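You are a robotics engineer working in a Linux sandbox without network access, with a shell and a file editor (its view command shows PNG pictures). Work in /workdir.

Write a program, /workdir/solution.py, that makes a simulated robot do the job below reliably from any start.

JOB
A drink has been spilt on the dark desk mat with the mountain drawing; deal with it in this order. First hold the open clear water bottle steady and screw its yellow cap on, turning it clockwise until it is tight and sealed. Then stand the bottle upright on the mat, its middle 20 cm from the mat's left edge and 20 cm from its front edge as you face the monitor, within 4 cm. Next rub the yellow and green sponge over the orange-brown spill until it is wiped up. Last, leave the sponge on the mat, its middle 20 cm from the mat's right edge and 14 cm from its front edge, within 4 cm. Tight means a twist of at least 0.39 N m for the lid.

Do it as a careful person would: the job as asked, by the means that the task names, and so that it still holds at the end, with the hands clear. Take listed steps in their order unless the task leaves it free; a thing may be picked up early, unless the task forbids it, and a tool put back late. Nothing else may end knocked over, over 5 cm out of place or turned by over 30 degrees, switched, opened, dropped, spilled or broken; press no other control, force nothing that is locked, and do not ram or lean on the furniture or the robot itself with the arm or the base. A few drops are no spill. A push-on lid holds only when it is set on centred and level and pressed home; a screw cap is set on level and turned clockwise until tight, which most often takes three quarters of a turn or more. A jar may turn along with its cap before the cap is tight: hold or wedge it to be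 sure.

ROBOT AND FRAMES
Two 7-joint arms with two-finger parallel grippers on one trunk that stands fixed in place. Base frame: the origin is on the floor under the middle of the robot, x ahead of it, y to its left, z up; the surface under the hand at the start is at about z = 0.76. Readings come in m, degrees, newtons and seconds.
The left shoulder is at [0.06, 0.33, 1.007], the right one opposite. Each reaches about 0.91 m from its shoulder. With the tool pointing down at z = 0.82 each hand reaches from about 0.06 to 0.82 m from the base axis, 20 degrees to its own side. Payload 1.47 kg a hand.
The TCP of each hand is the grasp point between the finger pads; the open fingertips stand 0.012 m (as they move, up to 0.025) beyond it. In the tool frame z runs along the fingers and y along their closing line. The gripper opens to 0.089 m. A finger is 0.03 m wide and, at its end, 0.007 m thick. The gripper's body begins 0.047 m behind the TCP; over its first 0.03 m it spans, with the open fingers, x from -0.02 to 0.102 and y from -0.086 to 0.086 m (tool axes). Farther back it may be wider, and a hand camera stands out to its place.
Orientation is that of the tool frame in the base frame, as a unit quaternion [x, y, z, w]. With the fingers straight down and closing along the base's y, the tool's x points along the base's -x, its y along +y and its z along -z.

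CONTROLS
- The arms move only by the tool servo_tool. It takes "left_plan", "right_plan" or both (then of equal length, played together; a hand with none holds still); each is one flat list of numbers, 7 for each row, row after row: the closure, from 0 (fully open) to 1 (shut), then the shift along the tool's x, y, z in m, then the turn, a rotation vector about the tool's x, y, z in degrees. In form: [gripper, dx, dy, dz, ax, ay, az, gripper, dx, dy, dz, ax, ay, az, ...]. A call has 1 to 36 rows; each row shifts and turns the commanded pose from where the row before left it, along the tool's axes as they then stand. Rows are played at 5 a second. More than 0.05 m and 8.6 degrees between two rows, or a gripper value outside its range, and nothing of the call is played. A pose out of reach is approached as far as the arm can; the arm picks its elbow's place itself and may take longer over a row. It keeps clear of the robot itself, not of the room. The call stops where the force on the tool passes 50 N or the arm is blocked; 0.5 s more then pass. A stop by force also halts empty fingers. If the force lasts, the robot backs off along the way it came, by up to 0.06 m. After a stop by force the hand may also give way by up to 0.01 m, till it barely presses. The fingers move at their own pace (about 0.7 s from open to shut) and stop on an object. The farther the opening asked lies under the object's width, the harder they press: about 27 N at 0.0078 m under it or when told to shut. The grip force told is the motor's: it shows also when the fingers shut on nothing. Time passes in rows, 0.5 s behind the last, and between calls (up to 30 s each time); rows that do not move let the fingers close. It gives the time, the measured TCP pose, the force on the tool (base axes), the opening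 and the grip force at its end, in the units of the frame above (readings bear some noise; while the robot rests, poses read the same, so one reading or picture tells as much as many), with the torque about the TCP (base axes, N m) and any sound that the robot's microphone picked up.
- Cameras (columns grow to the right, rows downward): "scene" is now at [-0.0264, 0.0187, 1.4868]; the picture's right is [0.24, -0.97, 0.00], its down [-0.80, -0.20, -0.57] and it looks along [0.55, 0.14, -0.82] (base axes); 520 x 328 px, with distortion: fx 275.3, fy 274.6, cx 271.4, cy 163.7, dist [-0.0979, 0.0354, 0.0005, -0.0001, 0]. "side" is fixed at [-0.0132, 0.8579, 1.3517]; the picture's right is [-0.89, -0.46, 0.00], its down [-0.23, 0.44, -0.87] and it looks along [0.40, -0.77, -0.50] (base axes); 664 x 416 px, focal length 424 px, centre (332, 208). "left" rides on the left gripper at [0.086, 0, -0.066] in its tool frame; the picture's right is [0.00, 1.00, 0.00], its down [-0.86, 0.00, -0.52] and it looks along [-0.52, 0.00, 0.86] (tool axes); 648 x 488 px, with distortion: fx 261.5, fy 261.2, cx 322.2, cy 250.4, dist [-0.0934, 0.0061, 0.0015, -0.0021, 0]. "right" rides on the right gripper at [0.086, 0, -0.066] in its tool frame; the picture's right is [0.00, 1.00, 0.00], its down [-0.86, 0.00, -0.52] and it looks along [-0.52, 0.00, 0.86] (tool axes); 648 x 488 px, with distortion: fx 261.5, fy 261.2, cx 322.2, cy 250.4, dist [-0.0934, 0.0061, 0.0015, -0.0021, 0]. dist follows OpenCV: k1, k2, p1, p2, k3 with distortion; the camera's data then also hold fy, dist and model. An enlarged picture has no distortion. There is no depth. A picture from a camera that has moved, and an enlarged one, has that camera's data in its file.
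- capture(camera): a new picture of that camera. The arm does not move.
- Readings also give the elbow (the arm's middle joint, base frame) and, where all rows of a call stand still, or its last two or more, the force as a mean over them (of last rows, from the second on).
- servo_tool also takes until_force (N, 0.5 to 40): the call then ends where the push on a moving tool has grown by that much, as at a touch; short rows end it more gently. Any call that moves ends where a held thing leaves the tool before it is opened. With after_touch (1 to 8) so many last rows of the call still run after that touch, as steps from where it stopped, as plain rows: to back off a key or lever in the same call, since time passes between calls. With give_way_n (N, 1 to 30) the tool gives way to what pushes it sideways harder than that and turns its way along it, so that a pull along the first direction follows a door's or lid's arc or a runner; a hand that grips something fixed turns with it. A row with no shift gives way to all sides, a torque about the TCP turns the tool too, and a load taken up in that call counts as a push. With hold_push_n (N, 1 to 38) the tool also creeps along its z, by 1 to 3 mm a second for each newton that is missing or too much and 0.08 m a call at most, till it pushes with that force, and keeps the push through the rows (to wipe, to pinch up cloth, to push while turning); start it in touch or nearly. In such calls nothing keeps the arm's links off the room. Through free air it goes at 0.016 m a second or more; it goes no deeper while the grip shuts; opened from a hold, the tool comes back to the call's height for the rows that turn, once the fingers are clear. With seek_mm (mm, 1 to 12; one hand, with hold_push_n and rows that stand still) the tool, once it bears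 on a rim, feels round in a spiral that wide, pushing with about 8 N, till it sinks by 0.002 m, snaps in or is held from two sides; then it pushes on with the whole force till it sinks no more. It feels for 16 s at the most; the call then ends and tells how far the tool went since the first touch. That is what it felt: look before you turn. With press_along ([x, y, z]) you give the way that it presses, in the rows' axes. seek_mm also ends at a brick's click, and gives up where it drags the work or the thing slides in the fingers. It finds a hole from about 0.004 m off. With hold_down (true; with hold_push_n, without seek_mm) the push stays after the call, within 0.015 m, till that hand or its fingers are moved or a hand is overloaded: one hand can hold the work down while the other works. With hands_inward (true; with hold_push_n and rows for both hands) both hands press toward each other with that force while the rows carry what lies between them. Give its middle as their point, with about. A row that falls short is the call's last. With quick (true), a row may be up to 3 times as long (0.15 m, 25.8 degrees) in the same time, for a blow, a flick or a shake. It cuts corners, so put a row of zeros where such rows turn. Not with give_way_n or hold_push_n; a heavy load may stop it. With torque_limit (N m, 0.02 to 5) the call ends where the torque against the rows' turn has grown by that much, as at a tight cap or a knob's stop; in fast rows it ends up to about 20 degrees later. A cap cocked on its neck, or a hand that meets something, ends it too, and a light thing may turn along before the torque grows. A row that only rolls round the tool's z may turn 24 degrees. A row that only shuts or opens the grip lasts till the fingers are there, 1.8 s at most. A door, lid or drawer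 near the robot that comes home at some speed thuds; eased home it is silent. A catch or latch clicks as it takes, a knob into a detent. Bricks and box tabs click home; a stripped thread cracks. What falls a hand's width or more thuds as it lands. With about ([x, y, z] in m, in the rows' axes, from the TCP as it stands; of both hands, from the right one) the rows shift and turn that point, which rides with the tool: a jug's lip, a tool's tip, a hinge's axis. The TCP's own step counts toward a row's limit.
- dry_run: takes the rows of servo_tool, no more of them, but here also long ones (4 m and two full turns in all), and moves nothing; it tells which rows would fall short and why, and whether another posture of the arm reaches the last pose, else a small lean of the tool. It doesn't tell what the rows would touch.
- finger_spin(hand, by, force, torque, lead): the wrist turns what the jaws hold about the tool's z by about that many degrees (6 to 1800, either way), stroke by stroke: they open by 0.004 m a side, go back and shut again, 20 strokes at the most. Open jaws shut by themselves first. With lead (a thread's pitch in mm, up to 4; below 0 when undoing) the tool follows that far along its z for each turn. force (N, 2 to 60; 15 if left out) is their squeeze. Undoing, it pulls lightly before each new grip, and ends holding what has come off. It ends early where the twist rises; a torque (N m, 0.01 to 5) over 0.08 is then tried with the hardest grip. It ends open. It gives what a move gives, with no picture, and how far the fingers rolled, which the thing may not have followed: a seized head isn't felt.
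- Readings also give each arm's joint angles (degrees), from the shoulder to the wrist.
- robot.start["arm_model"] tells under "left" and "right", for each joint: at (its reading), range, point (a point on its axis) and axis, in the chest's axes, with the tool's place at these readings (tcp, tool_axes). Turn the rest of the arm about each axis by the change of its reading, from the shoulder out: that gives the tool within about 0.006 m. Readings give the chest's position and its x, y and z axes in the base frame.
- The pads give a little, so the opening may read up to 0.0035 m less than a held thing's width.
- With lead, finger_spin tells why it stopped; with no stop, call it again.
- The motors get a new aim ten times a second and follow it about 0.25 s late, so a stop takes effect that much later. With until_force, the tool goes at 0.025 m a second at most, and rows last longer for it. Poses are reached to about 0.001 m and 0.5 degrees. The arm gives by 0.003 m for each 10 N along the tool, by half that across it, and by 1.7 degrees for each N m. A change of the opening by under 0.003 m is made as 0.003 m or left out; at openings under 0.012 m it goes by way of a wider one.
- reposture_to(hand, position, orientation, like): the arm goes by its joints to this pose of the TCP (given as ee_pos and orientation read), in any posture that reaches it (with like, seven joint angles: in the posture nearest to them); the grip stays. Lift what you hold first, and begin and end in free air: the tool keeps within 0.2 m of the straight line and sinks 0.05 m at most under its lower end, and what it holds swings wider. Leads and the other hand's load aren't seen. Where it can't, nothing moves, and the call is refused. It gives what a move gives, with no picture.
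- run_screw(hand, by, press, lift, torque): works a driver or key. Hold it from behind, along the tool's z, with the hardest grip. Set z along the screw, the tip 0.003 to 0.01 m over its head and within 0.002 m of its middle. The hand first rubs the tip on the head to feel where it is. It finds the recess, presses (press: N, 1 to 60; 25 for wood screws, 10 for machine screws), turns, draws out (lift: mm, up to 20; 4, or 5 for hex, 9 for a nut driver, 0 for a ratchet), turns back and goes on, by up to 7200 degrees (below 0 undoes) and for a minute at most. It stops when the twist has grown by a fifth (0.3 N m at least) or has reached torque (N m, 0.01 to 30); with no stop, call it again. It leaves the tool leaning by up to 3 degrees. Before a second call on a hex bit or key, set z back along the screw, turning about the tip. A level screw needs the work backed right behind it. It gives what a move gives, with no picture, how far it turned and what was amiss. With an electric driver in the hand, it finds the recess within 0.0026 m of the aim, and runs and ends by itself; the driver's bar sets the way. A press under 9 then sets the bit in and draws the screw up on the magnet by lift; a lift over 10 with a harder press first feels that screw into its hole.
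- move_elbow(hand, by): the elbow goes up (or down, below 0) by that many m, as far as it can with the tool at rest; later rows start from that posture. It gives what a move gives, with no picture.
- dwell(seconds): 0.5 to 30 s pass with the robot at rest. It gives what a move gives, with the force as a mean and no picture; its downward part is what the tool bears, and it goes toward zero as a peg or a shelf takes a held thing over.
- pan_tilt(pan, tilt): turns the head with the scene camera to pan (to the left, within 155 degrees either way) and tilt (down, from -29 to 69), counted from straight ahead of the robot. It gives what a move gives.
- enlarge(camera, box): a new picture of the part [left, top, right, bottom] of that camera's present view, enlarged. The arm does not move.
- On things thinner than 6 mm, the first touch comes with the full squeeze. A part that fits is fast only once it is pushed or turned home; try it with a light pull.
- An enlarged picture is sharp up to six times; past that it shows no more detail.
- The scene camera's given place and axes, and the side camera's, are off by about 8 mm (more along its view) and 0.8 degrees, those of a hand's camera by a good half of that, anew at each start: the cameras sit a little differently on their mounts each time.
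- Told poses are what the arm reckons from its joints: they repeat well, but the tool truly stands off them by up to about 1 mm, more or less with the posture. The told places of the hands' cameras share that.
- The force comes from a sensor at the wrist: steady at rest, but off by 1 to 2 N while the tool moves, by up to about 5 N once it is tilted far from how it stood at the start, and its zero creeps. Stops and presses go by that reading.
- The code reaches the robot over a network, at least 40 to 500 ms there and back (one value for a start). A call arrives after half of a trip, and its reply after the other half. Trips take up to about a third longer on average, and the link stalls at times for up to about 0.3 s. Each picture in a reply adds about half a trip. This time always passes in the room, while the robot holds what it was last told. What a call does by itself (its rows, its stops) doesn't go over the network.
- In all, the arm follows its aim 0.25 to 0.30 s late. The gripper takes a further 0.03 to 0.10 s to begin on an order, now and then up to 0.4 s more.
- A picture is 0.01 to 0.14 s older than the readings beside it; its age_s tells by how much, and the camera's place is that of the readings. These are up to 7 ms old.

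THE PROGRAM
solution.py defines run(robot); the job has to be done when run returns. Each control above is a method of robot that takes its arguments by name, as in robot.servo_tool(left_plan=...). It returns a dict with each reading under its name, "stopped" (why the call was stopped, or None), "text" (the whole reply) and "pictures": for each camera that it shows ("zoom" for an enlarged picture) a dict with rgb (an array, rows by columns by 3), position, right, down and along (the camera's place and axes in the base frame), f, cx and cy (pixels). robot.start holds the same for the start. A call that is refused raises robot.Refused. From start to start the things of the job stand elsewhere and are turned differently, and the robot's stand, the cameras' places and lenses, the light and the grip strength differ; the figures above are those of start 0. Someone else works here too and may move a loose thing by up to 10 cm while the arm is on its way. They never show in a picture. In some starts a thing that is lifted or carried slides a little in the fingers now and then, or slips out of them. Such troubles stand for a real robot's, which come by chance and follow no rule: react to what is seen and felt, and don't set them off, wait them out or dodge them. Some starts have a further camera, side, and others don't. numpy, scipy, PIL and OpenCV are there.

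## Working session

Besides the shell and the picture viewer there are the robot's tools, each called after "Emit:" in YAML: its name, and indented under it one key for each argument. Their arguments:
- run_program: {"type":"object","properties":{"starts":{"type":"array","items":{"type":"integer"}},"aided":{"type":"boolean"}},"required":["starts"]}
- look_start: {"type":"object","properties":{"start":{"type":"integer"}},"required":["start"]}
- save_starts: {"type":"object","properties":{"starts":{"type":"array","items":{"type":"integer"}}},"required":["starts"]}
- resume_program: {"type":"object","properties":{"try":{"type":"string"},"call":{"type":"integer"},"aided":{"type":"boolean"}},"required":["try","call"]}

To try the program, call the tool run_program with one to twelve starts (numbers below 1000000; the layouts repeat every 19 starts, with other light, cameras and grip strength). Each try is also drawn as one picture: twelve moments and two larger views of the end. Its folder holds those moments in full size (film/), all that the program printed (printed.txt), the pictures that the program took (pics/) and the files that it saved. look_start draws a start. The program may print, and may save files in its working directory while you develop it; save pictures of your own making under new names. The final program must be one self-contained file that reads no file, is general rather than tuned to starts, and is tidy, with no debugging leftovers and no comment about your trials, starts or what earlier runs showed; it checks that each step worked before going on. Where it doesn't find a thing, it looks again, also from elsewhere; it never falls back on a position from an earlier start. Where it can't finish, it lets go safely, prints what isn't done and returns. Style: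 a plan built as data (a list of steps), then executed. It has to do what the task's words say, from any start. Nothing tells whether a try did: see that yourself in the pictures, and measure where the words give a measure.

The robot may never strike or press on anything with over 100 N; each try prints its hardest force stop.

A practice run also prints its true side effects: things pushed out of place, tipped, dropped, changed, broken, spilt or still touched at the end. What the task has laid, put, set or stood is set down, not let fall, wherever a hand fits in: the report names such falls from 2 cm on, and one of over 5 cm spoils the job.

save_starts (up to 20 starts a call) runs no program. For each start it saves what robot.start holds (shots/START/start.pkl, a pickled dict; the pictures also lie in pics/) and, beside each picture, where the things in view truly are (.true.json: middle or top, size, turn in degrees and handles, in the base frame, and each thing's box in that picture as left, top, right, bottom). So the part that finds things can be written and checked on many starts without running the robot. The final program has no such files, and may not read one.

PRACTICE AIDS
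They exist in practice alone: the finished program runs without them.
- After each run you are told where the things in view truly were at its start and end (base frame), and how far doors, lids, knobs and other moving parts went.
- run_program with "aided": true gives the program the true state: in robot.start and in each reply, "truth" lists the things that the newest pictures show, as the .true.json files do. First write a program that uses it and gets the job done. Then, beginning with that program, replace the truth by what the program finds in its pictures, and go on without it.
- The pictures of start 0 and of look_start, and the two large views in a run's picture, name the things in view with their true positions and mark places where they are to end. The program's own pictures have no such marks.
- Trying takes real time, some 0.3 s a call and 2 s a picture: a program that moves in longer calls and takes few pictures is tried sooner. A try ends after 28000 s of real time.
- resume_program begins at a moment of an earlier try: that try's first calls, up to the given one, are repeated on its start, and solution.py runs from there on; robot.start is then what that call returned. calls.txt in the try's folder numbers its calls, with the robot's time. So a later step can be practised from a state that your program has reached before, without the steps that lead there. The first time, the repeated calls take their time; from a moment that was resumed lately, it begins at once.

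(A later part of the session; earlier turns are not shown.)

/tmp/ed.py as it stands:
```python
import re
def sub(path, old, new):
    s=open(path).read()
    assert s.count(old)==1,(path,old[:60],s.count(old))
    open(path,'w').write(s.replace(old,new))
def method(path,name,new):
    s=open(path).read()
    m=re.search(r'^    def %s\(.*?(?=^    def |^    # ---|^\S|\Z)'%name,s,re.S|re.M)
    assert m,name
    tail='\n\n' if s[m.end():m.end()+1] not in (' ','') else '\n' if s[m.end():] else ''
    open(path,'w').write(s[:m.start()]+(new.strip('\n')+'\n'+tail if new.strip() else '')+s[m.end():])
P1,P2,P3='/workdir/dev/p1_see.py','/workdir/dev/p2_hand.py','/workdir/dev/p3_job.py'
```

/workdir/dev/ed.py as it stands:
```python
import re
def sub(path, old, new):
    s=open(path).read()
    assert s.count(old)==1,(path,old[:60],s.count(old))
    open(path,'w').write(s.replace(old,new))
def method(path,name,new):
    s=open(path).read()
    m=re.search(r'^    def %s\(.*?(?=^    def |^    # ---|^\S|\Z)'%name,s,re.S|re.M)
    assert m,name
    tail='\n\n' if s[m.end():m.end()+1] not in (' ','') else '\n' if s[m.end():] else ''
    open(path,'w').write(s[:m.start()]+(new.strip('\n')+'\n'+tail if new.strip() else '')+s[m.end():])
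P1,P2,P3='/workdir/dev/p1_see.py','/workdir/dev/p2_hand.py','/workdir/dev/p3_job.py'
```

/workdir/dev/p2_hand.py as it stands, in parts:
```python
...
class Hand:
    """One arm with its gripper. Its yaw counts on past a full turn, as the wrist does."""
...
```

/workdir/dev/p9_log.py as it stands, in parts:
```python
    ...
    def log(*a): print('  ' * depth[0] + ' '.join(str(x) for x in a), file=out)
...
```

Emit:
run_program:
  starts: [2,5,6,8,9,29,11,12,13,14,34,16]
  aided: true

```text
start 2: the program ran to its end; ended at 277 s after 150 calls; force stops 0; side effects: none; picture: runs/009_start2/film.png
truly, at the start (base frame, m): water bottle middle [0.405, 0.116, 0.87], turned -141.0 degrees; desk mat top [0.47, 0.06, 0.763], turned -90.0 degrees; sponge middle [0.598, -0.075, 0.779]; lid middle [0.45, 0.2, 0.77], turned -90.0 degrees; headphone level knob middle [0.684, -0.166, 0.942], turned to 0.0 degrees (shut 0.0, open 270.0); computer power button middle [0.689, -0.285, 0.979], slid to -0.0 (shut 0.0, open 0.002); desk mat middle [0.511, 0.045, 0.762], turned -90.0 degrees; amplifier volume knob middle [0.691, 0.332, 0.902], turned to 0.0 degrees (shut 0.0, open 270.0)
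truly, at the end (base frame, m): water bottle middle [0.512, 0.288, 0.87], turned -142.0 degrees; desk mat top [0.47, 0.06, 0.763], turned -90.0 degrees; sponge middle [0.451, -0.205, 0.779]; lid middle [0.512, 0.288, 0.973], turned -5.0 degrees; headphone level knob middle [0.684, -0.166, 0.942], turned to 0.0 degrees (shut 0.0, open 270.0); input button middle [0.691, -0.166, 0.898], slid to -0.0 (shut 0.0, open 0.002); amplifier volume knob middle [0.691, 0.332, 0.902], turned to 0.0 degrees (shut 0.0, open 270.0); monitor screen middle [0.789, 0.13, 1.184], turned to -0.0 degrees (shut 0.0, open 14.0)
truly, parts that move: headphone level knob turns from 0 (shut) to 270 (open) degrees: 0 at the start, 0 to 0 on the way, 0 at the end; computer power button slides from 0 (shut) to 2 (open) mm: -0 at the start, -0 to -0 on the way, -0 at the end; amplifier volume knob turns from 0 (shut) to 270 (open) degrees: 0 at the start, 0 to 0 on the way, 0 at the end; monitor screen turns from 0 (shut) to 14 (open) degrees: -0 at the start, -0 to -0 on the way, -0 at the end; input button slides from 0 (shut) to 2 (open) mm: -0 at the start, -0 to -0 on the way, -0 at the end; watch puck turns from 0 (shut) to 88 (open) degrees: 0 at the start, 0 to 0 on the way, 0 at the end; amplifier gain switch turns from 0 (shut) to 34 (open) degrees: -0 at the start, -0 to -0 on the way, -0 at the end; headphone gain switch turns from 0 (shut) to 34 (open) degrees: -0 at the start, -0 to -0 on the way, -0 at the end
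Done: find the mat and the things on it.
Done: hold the bottle steady.
Done: set the cap on the bottle.
Done: screw the cap tight.
Done: stand the bottle at its place.
Done: wipe up the spill.
Done: leave the sponge at its place.
Done: check that all has stayed in place.

start 5: the program ran to its end; ended at 270 s after 144 calls; force stops 0; side effects: none; picture: runs/009_start5/film.png
truly, at the start (base frame, m): water bottle middle [0.583, 0.101, 0.87], turned 96.0 degrees; desk mat top [0.47, 0.01, 0.763], turned -90.0 degrees; sponge middle [0.363, -0.175, 0.779]; headphone level knob middle [0.684, -0.216, 0.942], turned to 0.0 degrees (shut 0.0, open 270.0); lid middle [0.45, 0.15, 0.77], turned -90.0 degrees; computer power button middle [0.689, -0.335, 0.979], slid to -0.0 (shut 0.0, open 0.002); monitor screen middle [0.789, 0.08, 1.184], turned to -0.0 degrees (shut 0.0, open 14.0); amplifier volume knob middle [0.691, 0.282, 0.902], turned to 0.0 degrees (shut 0.0, open 270.0)
truly, at the end (base frame, m): water bottle middle [0.512, 0.242, 0.87], turned 108.0 degrees; desk mat top [0.47, 0.01, 0.763], turned -90.0 degrees; sponge middle [0.451, -0.253, 0.779]; lid middle [0.512, 0.242, 0.973], turned 25.0 degrees; headphone level knob middle [0.684, -0.216, 0.942], turned to 0.0 degrees (shut 0.0, open 270.0); headphone amplifier power switch middle [0.685, -0.167, 0.94], turned to -0.0 degrees (shut 0.0, open 34.0); input button middle [0.691, -0.216, 0.898], slid to -0.0 (shut 0.0, open 0.002); amplifier volume knob middle [0.691, 0.282, 0.902], turned to 0.0 degrees (shut 0.0, open 270.0); amplifier gain switch middle [0.693, 0.328, 0.899], turned to -0.0 degrees (shut 0.0, open 34.0); amplifier power switch middle [0.693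, 0.35, 0.899], turned to -0.0 degrees (shut 0.0, open 34.0); monitor power button middle [0.791, -0.246, 1.046], slid to -0.0 (shut 0.0, open 0.002)
truly, parts that move: headphone level knob turns from 0 (shut) to 270 (open) degrees: 0 at the start, 0 to 0 on the way, 0 at the end; computer power button slides from 0 (shut) to 2 (open) mm: -0 at the start, -0 to -0 on the way, -0 at the end; monitor screen turns from 0 (shut) to 14 (open) degrees: -0 at the start, -0 to -0 on the way, -0 at the end; amplifier volume knob turns from 0 (shut) to 270 (open) degrees: 0 at the start, 0 to 0 on the way, 0 at the end; monitor power button slides from 0 (shut) to 2 (open) mm: -0 at the start, -0 to -0 on the way, -0 at the end; amplifier gain switch turns from 0 (shut) to 34 (open) degrees: -0 at the start, -0 to -0 on the way, -0 at the end; amplifier power switch turns from 0 (shut) to 34 (open) degrees: -0 at the start, -0 to -0 on the way, -0 at the end; input button slides from 0 (shut) to 2 (open) mm: -0 at the start, -0 to -0 on the way, -0 at the end
Done: find the mat and the things on it.
Done: hold the bottle steady.
Done: set the cap on the bottle.
Done: screw the cap tight.
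Done: stand the bottle at its place.
Done: wipe up the spill.
Done: leave the sponge at its place.
Done: check that all has stayed in place.

start 6: the program ran to its end; ended at 269 s after 146 calls; force stops 0; side effects: none; picture: runs/009_start6/film.png
truly, at the start (base frame, m): water bottle middle [0.53, 0.102, 0.87], turned -163.0 degrees; desk mat top [0.47, 0.01, 0.763], turned -90.0 degrees; sponge middle [0.548, -0.218, 0.779]; headphone level knob middle [0.684, -0.216, 0.942], turned to 0.0 degrees (shut 0.0, open 270.0); lid middle [0.45, 0.15, 0.77], turned -90.0 degrees; monitor screen middle [0.789, 0.08, 1.184], turned to -0.0 degrees (shut 0.0, open 14.0); amplifier volume knob middle [0.691, 0.282, 0.902], turned to 0.0 degrees (shut 0.0, open 270.0)
truly, at the end (base frame, m): water bottle middle [0.515, 0.242, 0.87], turned -153.0 degrees; desk mat top [0.47, 0.01, 0.763], turned -90.0 degrees; sponge middle [0.454, -0.258, 0.779]; lid middle [0.515, 0.242, 0.973], turned 23.0 degrees; headphone level knob middle [0.684, -0.216, 0.942], turned to 0.0 degrees (shut 0.0, open 270.0); input button middle [0.691, -0.216, 0.898], slid to -0.0 (shut 0.0, open 0.002); amplifier volume knob middle [0.691, 0.282, 0.902], turned to 0.0 degrees (shut 0.0, open 270.0); amplifier gain switch middle [0.693, 0.328, 0.899], turned to -0.0 degrees (shut 0.0, open 34.0); amplifier power switch middle [0.693, 0.35, 0.899], turned to -0.0 degrees (shut 0.0, open 34.0)
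truly, parts that move: headphone level knob turns from 0 (shut) to 270 (open) degrees: 0 at the start, 0 to 0 on the way, 0 at the end; monitor screen turns from 0 (shut) to 14 (open) degrees: -0 at the start, -0 to -0 on the way, -0 at the end; amplifier volume knob turns from 0 (shut) to 270 (open) degrees: 0 at the start, 0 to 0 on the way, 0 at the end; amplifier gain switch turns from 0 (shut) to 34 (open) degrees: -0 at the start, -0 to -0 on the way, -0 at the end; amplifier power switch turns from 0 (shut) to 34 (open) degrees: -0 at the start, -0 to -0 on the way, -0 at the end; input button slides from 0 (shut) to 2 (open) mm: -0 at the start, -0 to -0 on the way, -0 at the end; watch puck turns from 0 (shut) to 88 (open) degrees: 0 at the start, 0 to 0 on the way, 0 at the end; monitor turntable turns from 0 (shut) to 6 (open) degrees: 0 at the start, 0 to 0 on the way, 0 at the end
Done: find the mat and the things on it.
Done: hold the bottle steady.
Done: set the cap on the bottle.
Done: screw the cap tight.
Done: stand the bottle at its place.
Done: wipe up the spill.
Done: leave the sponge at its place.
Done: check that all has stayed in place.

start 8: the program ran to its end; ended at 247 s after 129 calls; force stops 0; side effects: none; picture: runs/009_start8/film.png
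truly, at the start (base frame, m): water bottle middle [0.556, 0.071, 0.87], turned -112.0 degrees; desk mat top [0.42, 0.01, 0.763], turned -90.0 degrees; sponge middle [0.37, -0.248, 0.779]; headphone level knob middle [0.634, -0.216, 0.942], turned to 0.0 degrees (shut 0.0, open 270.0); computer power button middle [0.639, -0.335, 0.979], slid to -0.0 (shut 0.0, open 0.002); lid middle [0.4, 0.15, 0.77], turned -90.0 degrees; monitor screen middle [0.739, 0.08, 1.184], turned to -0.0 degrees (shut 0.0, open 14.0); amplifier volume knob middle [0.641, 0.282, 0.902], turned to 0.0 degrees (shut 0.0, open 270.0); amplifier valve middle [0.72, 0.246, 0.966], turned -90.0 degrees; headphone amplifier middle [0.72, -0.187, 0.94], turned -90.0 degrees; desk mat middle [0.46, -0.005, 0.762], turned -90.0 degrees; watch puck middle [0.595, -0.276, 0.793], turned to 0.0 degrees (shut 0.0, open 88.0); audio converter middle [0.721, -0.183, 0.897], turned -90.0 degrees; portable drive middle [0.732, 0.178, 0.895], turned -90.0 degrees
truly, at the end (base frame, m): water bottle middle [0.464, 0.245, 0.87], turned -96.0 degrees; desk mat top [0.42, 0.01, 0.763], turned -90.0 degrees; sponge middle [0.402, -0.254, 0.779]; lid middle [0.464, 0.245, 0.973], turned 28.0 degrees; headphone level knob middle [0.634, -0.216, 0.942], turned to 0.0 degrees (shut 0.0, open 270.0); headphone gain switch middle [0.635, -0.187, 0.94], turned to -0.0 degrees (shut 0.0, open 34.0); headphone amplifier power switch middle [0.635, -0.167, 0.94], turned to -0.0 degrees (shut 0.0, open 34.0); amplifier volume knob middle [0.641, 0.282, 0.902], turned to 0.0 degrees (shut 0.0, open 270.0); input button middle [0.641, -0.216, 0.898], slid to -0.0 (shut 0.0, open 0.002); amplifier gain switch middle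 [0.643, 0.328, 0.899], turned to -0.0 degrees (shut 0.0, open 34.0); amplifier power switch middle [0.643, 0.35, 0.899], turned to -0.0 degrees (shut 0.0, open 34.0); monitor screen middle [0.739, 0.08, 1.184], turned to -0.0 degrees (shut 0.0, open 14.0); amplifier valve middle [0.72, 0.246, 0.966], turned -90.0 degrees; headphone amplifier middle [0.72, -0.187, 0.94], turned -90.0 degrees; watch puck middle [0.595, -0.276, 0.793], turned to 0.0 degrees (shut 0.0, open 88.0)
truly, parts that move: headphone level knob turns from 0 (shut) to 270 (open) degrees: 0 at the start, 0 to 0 on the way, 0 at the end; computer power button slides from 0 (shut) to 2 (open) mm: -0 at the start, -0 to -0 on the way, -0 at the end; monitor screen turns from 0 (shut) to 14 (open) degrees: -0 at the start, -0 to -0 on the way, -0 at the end; amplifier volume knob turns from 0 (shut) to 270 (open) degrees: 0 at the start, 0 to 0 on the way, 0 at the end; watch puck turns from 0 (shut) to 88 (open) degrees: 0 at the start, 0 to 0 on the way, 0 at the end; amplifier gain switch turns from 0 (shut) to 34 (open) degrees: -0 at the start, -0 to -0 on the way, -0 at the end; amplifier power switch turns from 0 (shut) to 34 (open) degrees: -0 at the start, -0 to -0 on the way, -0 at the end; headphone gain switch turns from 0 (shut) to 34 (open) degrees: -0 at the start, -0 to -0 on the way, -0 at the end
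Done: find the mat and the things on it.
Done: hold the bottle steady.
Done: set the cap on the bottle.
Done: screw the cap tight.
Done: stand the bottle at its place.
Done: wipe up the spill.
Done: leave the sponge at its place.
Done: check that all has stayed in place.

start 9: the program ran to its end; ended at 252 s after 131 calls; force stops 0; side effects: none; picture: runs/009_start9/film.png
truly, at the start (base frame, m): water bottle middle [0.554, 0.042, 0.87], turned -109.0 degrees; desk mat top [0.42, 0.01, 0.763], turned -90.0 degrees; sponge middle [0.293, -0.093, 0.779]; headphone level knob middle [0.634, -0.216, 0.942], turned to 0.0 degrees (shut 0.0, open 270.0); lid middle [0.4, 0.15, 0.77], turned -90.0 degrees; computer power button middle [0.639, -0.335, 0.979], slid to -0.0 (shut 0.0, open 0.002); amplifier volume knob middle [0.641, 0.282, 0.902], turned to 0.0 degrees (shut 0.0, open 270.0); monitor screen middle [0.739, 0.08, 1.184], turned to -0.0 degrees (shut 0.0, open 14.0); headphone amplifier middle [0.72, -0.187, 0.94], turned -90.0 degrees; desk mat middle [0.46, -0.005, 0.762], turned -90.0 degrees; amplifier valve middle [0.72, 0.246, 0.966], turned -90.0 degrees; watch puck middle [0.595, -0.276, 0.793], turned to 0.0 degrees (shut 0.0, open 88.0); audio converter middle [0.721, -0.183, 0.897], turned -90.0 degrees; remote control middle [0.678, 0.194, 0.826], turned -90.0 degrees; portable drive middle [0.732, 0.178, 0.895], turned -90.0 degrees; remote control middle [0.678, -0.054, 0.826], turned -90.0 degrees
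truly, at the end (base frame, m): water bottle middle [0.459, 0.246, 0.87], turned -91.0 degrees; desk mat top [0.42, 0.01, 0.763], turned -90.0 degrees; sponge middle [0.405, -0.252, 0.779]; lid middle [0.459, 0.246, 0.973], turned 28.0 degrees; headphone level knob middle [0.634, -0.216, 0.942], turned to 0.0 degrees (shut 0.0, open 270.0); headphone gain switch middle [0.635, -0.187, 0.94], turned to -0.0 degrees (shut 0.0, open 34.0); headphone amplifier power switch middle [0.635, -0.167, 0.94], turned to -0.0 degrees (shut 0.0, open 34.0); input button middle [0.641, -0.216, 0.898], slid to -0.0 (shut 0.0, open 0.002); amplifier volume knob middle [0.641, 0.282, 0.902], turned to 0.0 degrees (shut 0.0, open 270.0); amplifier gain switch middle [0.643, 0.328, 0.899], turned to -0.0 degrees (shut 0.0, open 34.0); amplifier power switch middle [0.643, 0.35, 0.899], turned to -0.0 degrees (shut 0.0, open 34.0); monitor screen middle [0.739, 0.08, 1.184], turned to -0.0 degrees (shut 0.0, open 14.0); amplifier valve middle [0.72, 0.246, 0.966], turned -90.0 degrees; headphone amplifier middle [0.72, -0.187, 0.94], turned -90.0 degrees; watch puck middle [0.595, -0.276, 0.793], turned to 0.0 degrees (shut 0.0, open 88.0); audio converter middle [0.721, -0.183, 0.897], turned -90.0 degrees
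truly, parts that move: headphone level knob turns from 0 (shut) to 270 (open) degrees: 0 at the start, 0 to 0 on the way, 0 at the end; computer power button slides from 0 (shut) to 2 (open) mm: -0 at the start, -0 to -0 on the way, -0 at the end; amplifier volume knob turns from 0 (shut) to 270 (open) degrees: 0 at the start, 0 to 0 on the way, 0 at the end; monitor screen turns from 0 (shut) to 14 (open) degrees: -0 at the start, -0 to -0 on the way, -0 at the end; watch puck turns from 0 (shut) to 88 (open) degrees: 0 at the start, 0 to 0 on the way, 0 at the end; amplifier gain switch turns from 0 (shut) to 34 (open) degrees: -0 at the start, -0 to -0 on the way, -0 at the end; amplifier power switch turns from 0 (shut) to 34 (open) degrees: -0 at the start, -0 to -0 on the way, -0 at the end; headphone gain switch turns from 0 (shut) to 34 (open) degrees: -0 at the start, -0 to -0 on the way, -0 at the end
Done: find the mat and the things on it.
Done: hold the bottle steady.
Done: set the cap on the bottle.
Done: screw the cap tight.
Done: stand the bottle at its place.
Done: wipe up the spill.
Done: leave the sponge at its place.
Done: check that all has stayed in place.

start 29: the program ran to its end; ended at 448 s after 212 calls; force stops 0; side effects: none; picture: runs/009_start29/film.png
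truly, at the start (base frame, m): water bottle middle [0.558, 0.117, 0.87], turned 50.0 degrees; desk mat top [0.42, 0.01, 0.763], turned -90.0 degrees; sponge middle [0.554, -0.1, 0.779]; headphone level knob middle [0.634, -0.216, 0.942], turned to 0.0 degrees (shut 0.0, open 270.0); lid middle [0.4, 0.15, 0.77], turned -90.0 degrees; monitor screen middle [0.739, 0.08, 1.184], turned to -0.0 degrees (shut 0.0, open 14.0); computer power button middle [0.639, -0.335, 0.979], slid to -0.0 (shut 0.0, open 0.002); amplifier volume knob middle [0.641, 0.282, 0.902], turned to 0.0 degrees (shut 0.0, open 270.0); desk mat middle [0.461, -0.004, 0.762], turned -90.0 degrees; headphone amplifier middle [0.72, -0.186, 0.94], turned -90.0 degrees; amplifier valve middle [0.72, 0.246, 0.966], turned -90.0 degrees; audio converter middle [0.721, -0.183, 0.897], turned -90.0 degrees; remote control middle [0.678, -0.054, 0.826], turned -90.0 degrees; portable drive middle [0.732, 0.179, 0.895], turned -90.0 degrees
truly, at the end (base frame, m): water bottle middle [0.455, 0.245, 0.87], turned 64.0 degrees; desk mat top [0.42, 0.01, 0.763], turned -90.0 degrees; sponge middle [0.407, -0.243, 0.779]; lid middle [0.455, 0.245, 0.973], turned 33.0 degrees; headphone level knob middle [0.634, -0.216, 0.942], turned to 0.0 degrees (shut 0.0, open 270.0); headphone gain switch middle [0.635, -0.187, 0.94], turned to -0.0 degrees (shut 0.0, open 34.0); headphone amplifier power switch middle [0.635, -0.167, 0.94], turned to -0.0 degrees (shut 0.0, open 34.0); amplifier volume knob middle [0.641, 0.282, 0.902], turned to 0.0 degrees (shut 0.0, open 270.0); input button middle [0.642, -0.216, 0.898], slid to -0.0 (shut 0.0, open 0.002); amplifier gain switch middle [0.643, 0.328, 0.899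], turned to -0.0 degrees (shut 0.0, open 34.0); monitor screen middle [0.739, 0.08, 1.184], turned to -0.0 degrees (shut 0.0, open 14.0); amplifier valve middle [0.72, 0.246, 0.966], turned -90.0 degrees; headphone amplifier middle [0.72, -0.186, 0.94], turned -90.0 degrees; watch puck middle [0.595, -0.276, 0.793], turned to 0.0 degrees (shut 0.0, open 88.0); audio converter middle [0.721, -0.183, 0.897], turned -90.0 degrees
truly, parts that move: headphone level knob turns from 0 (shut) to 270 (open) degrees: 0 at the start, 0 to 0 on the way, 0 at the end; monitor screen turns from 0 (shut) to 14 (open) degrees: -0 at the start, -0 to -0 on the way, -0 at the end; computer power button slides from 0 (shut) to 2 (open) mm: -0 at the start, -0 to -0 on the way, -0 at the end; amplifier volume knob turns from 0 (shut) to 270 (open) degrees: 0 at the start, 0 to 0 on the way, 0 at the end; watch puck turns from 0 (shut) to 88 (open) degrees: 0 at the start, 0 to 0 on the way, 0 at the end; amplifier gain switch turns from 0 (shut) to 34 (open) degrees: -0 at the start, -0 to -0 on the way, -0 at the end; headphone gain switch turns from 0 (shut) to 34 (open) degrees: -0 at the start, -0 to -0 on the way, -0 at the end; headphone amplifier power switch turns from 0 (shut) to 34 (open) degrees: -0 at the start, -0 to -0 on the way, -0 at the end
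Done: find the mat and the things on it.
Done: hold the bottle steady.
Done: set the cap on the bottle.
Done: screw the cap tight.
Done: stand the bottle at its place.
Done: wipe up the spill.
Done: leave the sponge at its place.
Done: check that all has stayed in place.

start 11: the program ran to its end; ended at 261 s after 137 calls; force stops 0; side effects: none; picture: runs/009_start11/film.png
truly, at the start (base frame, m): water bottle middle [0.582, 0.083, 0.87], turned 102.0 degrees; desk mat top [0.47, 0.01, 0.763], turned -90.0 degrees; sponge middle [0.353, -0.23, 0.779]; lid middle [0.45, 0.15, 0.77], turned -90.0 degrees; headphone level knob middle [0.684, -0.216, 0.942], turned to 0.0 degrees (shut 0.0, open 270.0); desk mat middle [0.51, -0.005, 0.762], turned -90.0 degrees; computer power button middle [0.689, -0.335, 0.979], slid to -0.0 (shut 0.0, open 0.002); amplifier volume knob middle [0.691, 0.282, 0.902], turned to 0.0 degrees (shut 0.0, open 270.0); monitor screen middle [0.789, 0.08, 1.184], turned to -0.0 degrees (shut 0.0, open 14.0); amplifier valve middle [0.77, 0.246, 0.966], turned -90.0 degrees
truly, at the end (base frame, m): water bottle middle [0.514, 0.241, 0.87], turned 116.0 degrees; desk mat top [0.47, 0.01, 0.763], turned -90.0 degrees; sponge middle [0.453, -0.254, 0.779]; lid middle [0.514, 0.241, 0.973], turned 22.0 degrees; headphone level knob middle [0.684, -0.216, 0.942], turned to 0.0 degrees (shut 0.0, open 270.0); amplifier volume knob middle [0.691, 0.282, 0.902], turned to 0.0 degrees (shut 0.0, open 270.0); input button middle [0.691, -0.216, 0.898], slid to -0.0 (shut 0.0, open 0.002); amplifier gain switch middle [0.693, 0.328, 0.899], turned to -0.0 degrees (shut 0.0, open 34.0); amplifier power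 switch middle [0.693, 0.35, 0.899], turned to -0.0 degrees (shut 0.0, open 34.0)
truly, parts that move: headphone level knob turns from 0 (shut) to 270 (open) degrees: 0 at the start, 0 to 0 on the way, 0 at the end; computer power button slides from 0 (shut) to 2 (open) mm: -0 at the start, -0 to -0 on the way, -0 at the end; amplifier volume knob turns from 0 (shut) to 270 (open) degrees: 0 at the start, 0 to 0 on the way, 0 at the end; monitor screen turns from 0 (shut) to 14 (open) degrees: -0 at the start, -0 to -0 on the way, -0 at the end; amplifier gain switch turns from 0 (shut) to 34 (open) degrees: -0 at the start, -0 to -0 on the way, -0 at the end; amplifier power switch turns from 0 (shut) to 34 (open) degrees: -0 at the start, -0 to -0 on the way, -0 at the end; input button slides from 0 (shut) to 2 (open) mm: -0 at the start, -0 to -0 on the way, -0 at the end; watch puck turns from 0 (shut) to 88 (open) degrees: 0 at the start, 0 to 0 on the way, 0 at the end
Done: find the mat and the things on it.
Done: hold the bottle steady.
Done: set the cap on the bottle.
Done: screw the cap tight.
Done: stand the bottle at its place.
Done: wipe up the spill.
Done: leave the sponge at its place.
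Done: check that all has stayed in place.

start 12: the program ran to its end; ended at 263 s after 146 calls; force stops 0; side effects: none; picture: runs/009_start12/film.png
truly, at the start (base frame, m): water bottle middle [0.535, 0.076, 0.87], turned -81.0 degrees; desk mat top [0.47, 0.01, 0.763], turned -90.0 degrees; sponge middle [0.368, -0.2, 0.779]; headphone level knob middle [0.684, -0.216, 0.942], turned to 0.0 degrees (shut 0.0, open 270.0); monitor screen middle [0.789, 0.08, 1.184], turned to -0.0 degrees (shut 0.0, open 14.0); lid middle [0.45, 0.15, 0.77], turned -90.0 degrees; computer power button middle [0.689, -0.335, 0.979], slid to -0.0 (shut 0.0, open 0.002); input button middle [0.691, -0.216, 0.898], slid to -0.0 (shut 0.0, open 0.002)
truly, at the end (base frame, m): water bottle middle [0.517, 0.241, 0.87], turned -69.0 degrees; desk mat top [0.47, 0.01, 0.763], turned -90.0 degrees; sponge middle [0.453, -0.25, 0.779]; lid middle [0.517, 0.241, 0.973], turned 19.0 degrees; computer power button middle [0.689, -0.335, 0.979], slid to -0.0 (shut 0.0, open 0.002); headphone level knob middle [0.684, -0.216, 0.942], turned to 0.0 degrees (shut 0.0, open 270.0); headphone gain switch middle [0.685, -0.187, 0.94], turned to -0.0 degrees (shut 0.0, open 34.0); headphone amplifier power switch middle [0.685, -0.167, 0.94], turned to -0.0 degrees (shut 0.0, open 34.0); amplifier volume knob middle [0.691, 0.282, 0.902], turned to 0.0 degrees (shut 0.0, open 270.0); input button middle [0.691, -0.216, 0.898], slid to -0.0 (shut 0.0, open 0.002); amplifier gain switch middle [0.693, 0.328, 0.899], turned to -0.0 degrees (shut 0.0, open 34.0); amplifier power switch middle [0.693, 0.35, 0.899], turned to -0.0 degrees (shut 0.0, open 34.0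); monitor power button middle [0.791, -0.246, 1.046], slid to -0.0 (shut 0.0, open 0.002)
truly, parts that move: headphone level knob turns from 0 (shut) to 270 (open) degrees: 0 at the start, 0 to 0 on the way, 0 at the end; monitor screen turns from 0 (shut) to 14 (open) degrees: -0 at the start, -0 to -0 on the way, -0 at the end; computer power button slides from 0 (shut) to 2 (open) mm: -0 at the start, -0 to -0 on the way, -0 at the end; input button slides from 0 (shut) to 2 (open) mm: -0 at the start, -0 to -0 on the way, -0 at the end; amplifier volume knob turns from 0 (shut) to 270 (open) degrees: 0 at the start, 0 to 0 on the way, 0 at the end; monitor power button slides from 0 (shut) to 2 (open) mm: -0 at the start, -0 to -0 on the way, -0 at the end; amplifier gain switch turns from 0 (shut) to 34 (open) degrees: -0 at the start, -0 to -0 on the way, -0 at the end; amplifier power switch turns from 0 (shut) to 34 (open) degrees: -0 at the start, -0 to -0 on the way, -0 at the end
Done: find the mat and the things on it.
Done: hold the bottle steady.
Done: set the cap on the bottle.
Done: screw the cap tight.
Done: stand the bottle at its place.
Done: wipe up the spill.
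Done: leave the sponge at its place.
Done: check that all has stayed in place.

start 13: the program ran to its end; ended at 254 s after 146 calls; force stops 0; side effects: none; picture: runs/009_start13/film.png
truly, at the start (base frame, m): water bottle middle [0.439, 0.059, 0.87], turned 65.0 degrees; desk mat top [0.42, 0.01, 0.763], turned -90.0 degrees; sponge middle [0.411, -0.287, 0.779]; monitor screen middle [0.739, 0.08, 1.184], turned to -0.0 degrees (shut 0.0, open 14.0); headphone level knob middle [0.634, -0.216, 0.942], turned to 0.0 degrees (shut 0.0, open 270.0); lid middle [0.4, 0.15, 0.77], turned -90.0 degrees; computer power button middle [0.639, -0.335, 0.979], slid to -0.0 (shut 0.0, open 0.002); amplifier volume knob middle [0.641, 0.282, 0.902], turned to 0.0 degrees (shut 0.0, open 270.0); amplifier valve middle [0.72, 0.246, 0.966], turned -90.0 degrees; desk mat middle [0.46, -0.005, 0.762], turned -90.0 degrees; monitor power button middle [0.741, -0.246, 1.046], slid to -0.0 (shut 0.0, open 0.002); headphone amplifier middle [0.72, -0.187, 0.94], turned -90.0 degrees; portable drive middle [0.732, 0.178, 0.895], turned -90.0 degrees; monitor turntable middle [0.797, 0.072, 1.011], turned to 0.0 degrees (shut 0.0, open 6.0)
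truly, at the end (base frame, m): water bottle middle [0.457, 0.25, 0.87], turned 74.0 degrees; desk mat top [0.42, 0.01, 0.763], turned -90.0 degrees; sponge middle [0.4, -0.245, 0.779]; lid middle [0.457, 0.25, 0.973], turned 17.0 degrees; headphone level knob middle [0.634, -0.216, 0.942], turned to 0.0 degrees (shut 0.0, open 270.0); headphone gain switch middle [0.635, -0.187, 0.94], turned to -0.0 degrees (shut 0.0, open 34.0); headphone amplifier power switch middle [0.635, -0.167, 0.94], turned to -0.0 degrees (shut 0.0, open 34.0); input button middle [0.641, -0.216, 0.898], slid to -0.0 (shut 0.0, open 0.002); amplifier volume knob middle [0.641, 0.282, 0.902], turned to 0.0 degrees (shut 0.0, open 270.0); monitor power button middle [0.741, -0.246, 1.046], slid to -0.0 (shut 0.0, open 0.002); amplifier gain switch middle [0.643, 0.328, 0.899], turned to -0.0 degrees (shut 0.0, open 34.0); amplifier power switch middle [0.643, 0.35, 0.899], turned to -0.0 degrees (shut 0.0, open 34.0); monitor screen middle [0.739, 0.08, 1.184], turned to -0.0 degrees (shut 0.0, open 14.0); amplifier valve middle [0.72, 0.246, 0.966], turned -90.0 degrees; headphone amplifier middle [0.72, -0.187, 0.94], turned -90.0 degrees; watch puck middle [0.595, -0.276, 0.793], turned to 0.0 degrees (shut 0.0, open 88.0)
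truly, parts that move: monitor screen turns from 0 (shut) to 14 (open) degrees: -0 at the start, -0 to -0 on the way, -0 at the end; headphone level knob turns from 0 (shut) to 270 (open) degrees: 0 at the start, 0 to 0 on the way, 0 at the end; computer power button slides from 0 (shut) to 2 (open) mm: -0 at the start, -0 to -0 on the way, -0 at the end; amplifier volume knob turns from 0 (shut) to 270 (open) degrees: 0 at the start, 0 to 0 on the way, 0 at the end; monitor power button slides from 0 (shut) to 2 (open) mm: -0 at the start, -0 to -0 on the way, -0 at the end; monitor turntable turns from 0 (shut) to 6 (open) degrees: 0 at the start, 0 to 0 on the way, 0 at the end; watch puck turns from 0 (shut) to 88 (open) degrees: 0 at the start, 0 to 0 on the way, 0 at the end; amplifier gain switch turns from 0 (shut) to 34 (open) degrees: -0 at the start, -0 to -0 on the way, -0 at the end
Done: find the mat and the things on it.
Done: hold the bottle steady.
Done: set the cap on the bottle.
Done: screw the cap tight.
Done: stand the bottle at its place.
Done: wipe up the spill.
Done: leave the sponge at its place.
Done: check that all has stayed in place.

start 14: the program ran to its end; ended at 285 s after 148 calls; force stops 0; side effects: none; picture: runs/009_start14/film.png
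truly, at the start (base frame, m): water bottle middle [0.456, 0.03, 0.87], turned -30.0 degrees; desk mat top [0.37, -0.04, 0.763], turned -90.0 degrees; sponge middle [0.364, -0.313, 0.779]; monitor screen middle [0.689, 0.03, 1.184], turned to -0.0 degrees (shut 0.0, open 14.0); headphone level knob middle [0.584, -0.266, 0.942], turned to 0.0 degrees (shut 0.0, open 270.0); amplifier valve middle [0.67, 0.196, 0.966], turned -90.0 degrees; amplifier volume knob middle [0.591, 0.232, 0.902], turned to 0.0 degrees (shut 0.0, open 270.0); monitor power button middle [0.691, -0.296, 1.046], slid to -0.0 (shut 0.0, open 0.002); headphone amplifier middle [0.67, -0.237, 0.94], turned -90.0 degrees; monitor turntable middle [0.747, 0.022, 1.011], turned to 0.0 degrees (shut 0.0, open 6.0); lid middle [0.35, 0.1, 0.77], turned -90.0 degrees; portable drive middle [0.682, 0.128, 0.895], turned -90.0 degrees; game controller middle [0.695, 0.008, 0.918], turned -84.0 degrees; audio converter middle [0.671, -0.233, 0.897], turned -90.0 degrees
truly, at the end (base frame, m): water bottle middle [0.41, 0.184, 0.87], turned -18.0 degrees; desk mat top [0.37, -0.04, 0.763], turned -90.0 degrees; sponge middle [0.348, -0.311, 0.779]; lid middle [0.41, 0.184, 0.973], turned 26.0 degrees; headphone level knob middle [0.584, -0.266, 0.942], turned to 0.0 degrees (shut 0.0, open 270.0); headphone gain switch middle [0.585, -0.237, 0.94], turned to -0.0 degrees (shut 0.0, open 34.0); headphone amplifier power switch middle [0.585, -0.217, 0.94], turned to -0.0 degrees (shut 0.0, open 34.0); amplifier volume knob middle [0.591, 0.232, 0.902], turned to 0.0 degrees (shut 0.0, open 270.0); input button middle [0.591, -0.266, 0.898], slid to -0.0 (shut 0.0, open 0.002); amplifier gain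 switch middle [0.593, 0.278, 0.899], turned to -0.0 degrees (shut 0.0, open 34.0); monitor power button middle [0.691, -0.296, 1.046], slid to -0.0 (shut 0.0, open 0.002); amplifier power switch middle [0.593, 0.3, 0.899], turned to -0.0 degrees (shut 0.0, open 34.0); amplifier valve middle [0.67, 0.196, 0.966], turned -90.0 degrees; headphone amplifier middle [0.67, -0.237, 0.94], turned -90.0 degrees; monitor screen middle [0.689, 0.03, 1.184], turned to -0.0 degrees (shut 0.0, open 14.0); audio converter middle [0.671, -0.233, 0.897], turned -90.0 degrees
truly, parts that move: monitor screen turns from 0 (shut) to 14 (open) degrees: -0 at the start, -0 to -0 on the way, -0 at the end; headphone level knob turns from 0 (shut) to 270 (open) degrees: 0 at the start, 0 to 0 on the way, 0 at the end; amplifier volume knob turns from 0 (shut) to 270 (open) degrees: 0 at the start, 0 to 0 on the way, 0 at the end; monitor power button slides from 0 (shut) to 2 (open) mm: -0 at the start, -0 to -0 on the way, -0 at the end; monitor turntable turns from 0 (shut) to 6 (open) degrees: 0 at the start, 0 to 0 on the way, 0 at the end; watch puck turns from 0 (shut) to 88 (open) degrees: 0 at the start, 0 to 0 on the way, 0 at the end; amplifier gain switch turns from 0 (shut) to 34 (open) degrees: -0 at the start, -0 to -0 on the way, -0 at the end; amplifier power switch turns from 0 (shut) to 34 (open) degrees: -0 at the start, -0 to -0 on the way, -0 at the end
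Done: find the mat and the things on it.
Done: hold the bottle steady.
Done: set the cap on the bottle.
Done: screw the cap tight.
Done: stand the bottle at its place.
Done: wipe up the spill.
Done: leave the sponge at its place.
Done: check that all has stayed in place.

start 34: the program ran to its end; ended at 270 s after 150 calls; force stops 0; side effects: none; picture: runs/009_start34/film.png
truly, at the start (base frame, m): water bottle middle [0.305, 0.114, 0.87], turned -172.0 degrees; desk mat top [0.37, 0.06, 0.763], turned -90.0 degrees; sponge middle [0.477, -0.086, 0.779]; headphone level knob middle [0.584, -0.166, 0.942], turned to 0.0 degrees (shut 0.0, open 270.0); monitor screen middle [0.689, 0.13, 1.184], turned to -0.0 degrees (shut 0.0, open 14.0); headphone amplifier middle [0.67, -0.137, 0.94], turned -90.0 degrees; amplifier volume knob middle [0.591, 0.332, 0.902], turned to 0.0 degrees (shut 0.0, open 270.0); amplifier valve middle [0.67, 0.296, 0.966], turned -90.0 degrees; audio converter middle [0.671, -0.133, 0.897], turned -90.0 degrees; lid middle [0.35, 0.2, 0.77], turned -90.0 degrees; amplifier gain switch middle [0.593, 0.378, 0.899], turned to -0.0 degrees (shut 0.0, open 34.0)
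truly, at the end (base frame, m): water bottle middle [0.409, 0.293, 0.87], turned -171.0 degrees; desk mat top [0.37, 0.06, 0.763], turned -90.0 degrees; sponge middle [0.35, -0.204, 0.779]; lid middle [0.409, 0.293, 0.973], turned 15.0 degrees; computer power button middle [0.589, -0.285, 0.979], slid to -0.0 (shut 0.0, open 0.002); headphone level knob middle [0.584, -0.166, 0.942], turned to 0.0 degrees (shut 0.0, open 270.0); headphone gain switch middle [0.585, -0.137, 0.94], turned to -0.0 degrees (shut 0.0, open 34.0); headphone amplifier power switch middle [0.585, -0.117, 0.94], turned to -0.0 degrees (shut 0.0, open 34.0); monitor screen middle [0.689, 0.13, 1.184], turned to -0.0 degrees (shut 0.0, open 14.0); input button middle [0.591, -0.166, 0.898], slid to -0.0 (shut 0.0, open 0.002); amplifier volume knob middle [0.591, 0.332, 0.902], turned to 0.0 degrees (shut 0.0, open 270.0); amplifier valve middle [0.67, 0.296, 0.966], turned -90.0 degrees; amplifier gain switch middle [0.593, 0.378, 0.899], turned to -0.0 degrees (shut 0.0, open 34.0); headphone amplifier middle [0.67, -0.137, 0.94], turned -90.0 degrees; mini computer middle [0.686, -0.347, 0.961], turned -91.0 degrees; watch puck middle [0.545, -0.226, 0.793], turned to 0.0 degrees (shut 0.0, open 88.0)
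truly, parts that move: headphone level knob turns from 0 (shut) to 270 (open) degrees: 0 at the start, 0 to 0 on the way, 0 at the end; monitor screen turns from 0 (shut) to 14 (open) degrees: -0 at the start, -0 to -0 on the way, -0 at the end; amplifier volume knob turns from 0 (shut) to 270 (open) degrees: 0 at the start, 0 to 0 on the way, 0 at the end; amplifier gain switch turns from 0 (shut) to 34 (open) degrees: -0 at the start, -0 to -0 on the way, -0 at the end; monitor turntable turns from 0 (shut) to 6 (open) degrees: 0 at the start, 0 to 0 on the way, 0 at the end; watch puck turns from 0 (shut) to 88 (open) degrees: 0 at the start, 0 to 0 on the way, 0 at the end; computer power button slides from 0 (shut) to 2 (open) mm: -0 at the start, -0 to -0 on the way, -0 at the end; headphone gain switch turns from 0 (shut) to 34 (open) degrees: -0 at the start, -0 to -0 on the way, -0 at the end
Done: find the mat and the things on it.
Done: hold the bottle steady.
Done: set the cap on the bottle.
Done: screw the cap tight.
Done: stand the bottle at its place.
Done: wipe up the spill.
Done: leave the sponge at its place.
Done: check that all has stayed in place.

start 16: the program ran to its end; ended at 255 s after 132 calls; force stops 0; side effects: none; picture: runs/009_start16/film.png
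truly, at the start (base frame, m): water bottle middle [0.499, 0.054, 0.87], turned -71.0 degrees; desk mat top [0.37, 0.01, 0.763], turned -90.0 degrees; sponge middle [0.378, -0.181, 0.779]; amplifier volume knob middle [0.591, 0.282, 0.902], turned to 0.0 degrees (shut 0.0, open 270.0); lid middle [0.35, 0.15, 0.77], turned -90.0 degrees; headphone level knob middle [0.584, -0.216, 0.942], turned to 0.0 degrees (shut 0.0, open 270.0); monitor screen middle [0.689, 0.08, 1.184], turned to -0.0 degrees (shut 0.0, open 14.0); amplifier valve middle [0.67, 0.246, 0.966], turned -90.0 degrees; computer power button middle [0.589, -0.335, 0.979], slid to -0.0 (shut 0.0, open 0.002); input button middle [0.591, -0.216, 0.898], slid to -0.0 (shut 0.0, open 0.002); portable drive middle [0.682, 0.178, 0.895], turned -90.0 degrees; desk mat middle [0.41, -0.005, 0.762], turned -90.0 degrees; remote control middle [0.628, 0.194, 0.826], turned -90.0 degrees; valve amplifier middle [0.677, 0.308, 0.906], turned -90.0 degrees; headphone amplifier middle [0.67, -0.187, 0.94], turned -90.0 degrees; organiser tray middle [0.647, 0.194, 0.825], turned -90.0 degrees
truly, at the end (base frame, m): water bottle middle [0.409, 0.247, 0.87], turned -52.0 degrees; desk mat top [0.37, 0.01, 0.763], turned -90.0 degrees; sponge middle [0.355, -0.255, 0.779]; lid middle [0.409, 0.247, 0.973], turned 25.0 degrees; headphone level knob middle [0.584, -0.216, 0.942], turned to 0.0 degrees (shut 0.0, open 270.0); headphone gain switch middle [0.585, -0.187, 0.94], turned to -0.0 degrees (shut 0.0, open 34.0); headphone amplifier power switch middle [0.585, -0.167, 0.94], turned to -0.0 degrees (shut 0.0, open 34.0); amplifier volume knob middle [0.591, 0.282, 0.902], turned to 0.0 degrees (shut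 0.0, open 270.0); input button middle [0.591, -0.216, 0.898], slid to -0.0 (shut 0.0, open 0.002); monitor screen middle [0.689, 0.08, 1.184], turned to -0.0 degrees (shut 0.0, open 14.0); amplifier gain switch middle [0.593, 0.328, 0.899], turned to -0.0 degrees (shut 0.0, open 34.0); amplifier valve middle [0.67, 0.246, 0.966], turned -90.0 degrees; headphone amplifier middle [0.67, -0.187, 0.94], turned -90.0 degrees; audio converter middle [0.671, -0.183, 0.897], turned -90.0 degrees; valve amplifier middle [0.677, 0.308, 0.906], turned -90.0 degrees; watch puck middle [0.545, -0.276, 0.793], turned to 0.0 degrees (shut 0.0, open 88.0)
truly, parts that move: amplifier volume knob turns from 0 (shut) to 270 (open) degrees: 0 at the start, 0 to 0 on the way, 0 at the end; headphone level knob turns from 0 (shut) to 270 (open) degrees: 0 at the start, 0 to 0 on the way, 0 at the end; monitor screen turns from 0 (shut) to 14 (open) degrees: -0 at the start, -0 to -0 on the way, -0 at the end; computer power button slides from 0 (shut) to 2 (open) mm: -0 at the start, -0 to -0 on the way, -0 at the end; input button slides from 0 (shut) to 2 (open) mm: -0 at the start, -0 to -0 on the way, -0 at the end; monitor turntable turns from 0 (shut) to 6 (open) degrees: 0 at the start, 0 to 0 on the way, 0 at the end; watch puck turns from 0 (shut) to 88 (open) degrees: 0 at the start, 0 to 0 on the way, 0 at the end; amplifier gain switch turns from 0 (shut) to 34 (open) degrees: -0 at the start, -0 to -0 on the way, -0 at the end
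Done: find the mat and the things on it.
Done: hold the bottle steady.
Done: set the cap on the bottle.
Done: screw the cap tight.
Done: stand the bottle at its place.
Done: wipe up the spill.
Done: leave the sponge at its place.
Done: check that all has stayed in place.
```

```bash
cd /workdir
cat > dev/sum.py <<'E'
import sys,re,glob,collections
for d in sys.argv[1:]:
    L=open(d+'/log.txt').read()
    c=collections.Counter(re.findall(r'> (\w+)',L))
    tz=[float(x) for x in re.findall(r'Tz=(\S+)',L[L.find('> tighten_cap'):L.find('> stand_bottle\n')])] or [0]
    g=re.findall(r'w=0.03\d*/(\S+)',L[L.find('> tighten_cap'):])[:1]
    print(d.split('/')[-1],{k[:12]:c[k] for k in('approach_bottle','stand_bottle_down','sight_cap','pinch_cap','seat_cap','pinch_sponge','rub') if c[k]!=1},'seek',L.count('seek_mm'),'Tz',max(tz),g,'film',[round(float(x)*1e6) if x!='inf' else x for x in re.findall(r'see_film (\S+)',L)],'None',collections.Counter(re.findall(r'= (see_\w+) None',L)).most_common(),'T',L.count('TROUBLE'),set(re.sub(r'[\d.]+','',x)[:70] for x in re.findall(r'!! (.*?)(?: <|$)',L,re.M) if 'TOUCH' not in x and 'torque grew' not in x and 'times;' not in x))
E
python3 dev/sum.py runs/009_*
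```

```text
009_start11 {} seek 0 Tz 0.61 ['25.9'] film [0] None [('see_sponge', 2), ('see_rim', 1)] T 0 set()
009_start12 {'stand_bottle': 2} seek 0 Tz 0.54 ['26.1'] film [0] None [('see_sponge', 2)] T 0 set()
009_start13 {'stand_bottle': 2} seek 0 Tz 0.56 ['26.6'] film [0] None [('see_sponge', 3)] T 0 set()
009_start14 {'stand_bottle': 2} seek 0 Tz 0.63 ['25.7'] film [0] None [('see_sponge', 1)] T 0 set()
009_start16 {} seek 0 Tz 0.58 ['26.6'] film [0] None [('see_sponge', 1)] T 0 set()
009_start2 {'stand_bottle': 2} seek 0 Tz 0.5 ['26.4'] film [0] None [('see_sponge', 2)] T 0 set()
009_start29 {'sight_cap': 4, 'pinch_cap': 4, 'pinch_sponge': 2} seek 0 Tz 0.57 ['26.1'] film [0] None [('see_rim', 1), ('see_sponge', 1)] T 0 set()
009_start34 {'stand_bottle': 2} seek 0 Tz 0.48 ['26.0'] film [0] None [('see_sponge', 2)] T 0 set()
009_start5 {'stand_bottle': 2} seek 0 Tz 0.58 ['26.8'] film [0] None [('see_sponge', 2)] T 0 set()
009_start6 {'stand_bottle': 2} seek 1 Tz 0.52 ['26.4'] film [0] None [('see_sponge', 2)] T 0 {'the left tool went since the first touch: [-, -, -] | stopped in row  '}
009_start8 {} seek 0 Tz 0.52 ['26.2'] film [0] None [('see_sponge', 2)] T 0 set()
009_start9 {} seek 0 Tz 0.5 ['27.0'] film [0] None [('see_sponge', 1)] T 0 set()
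```

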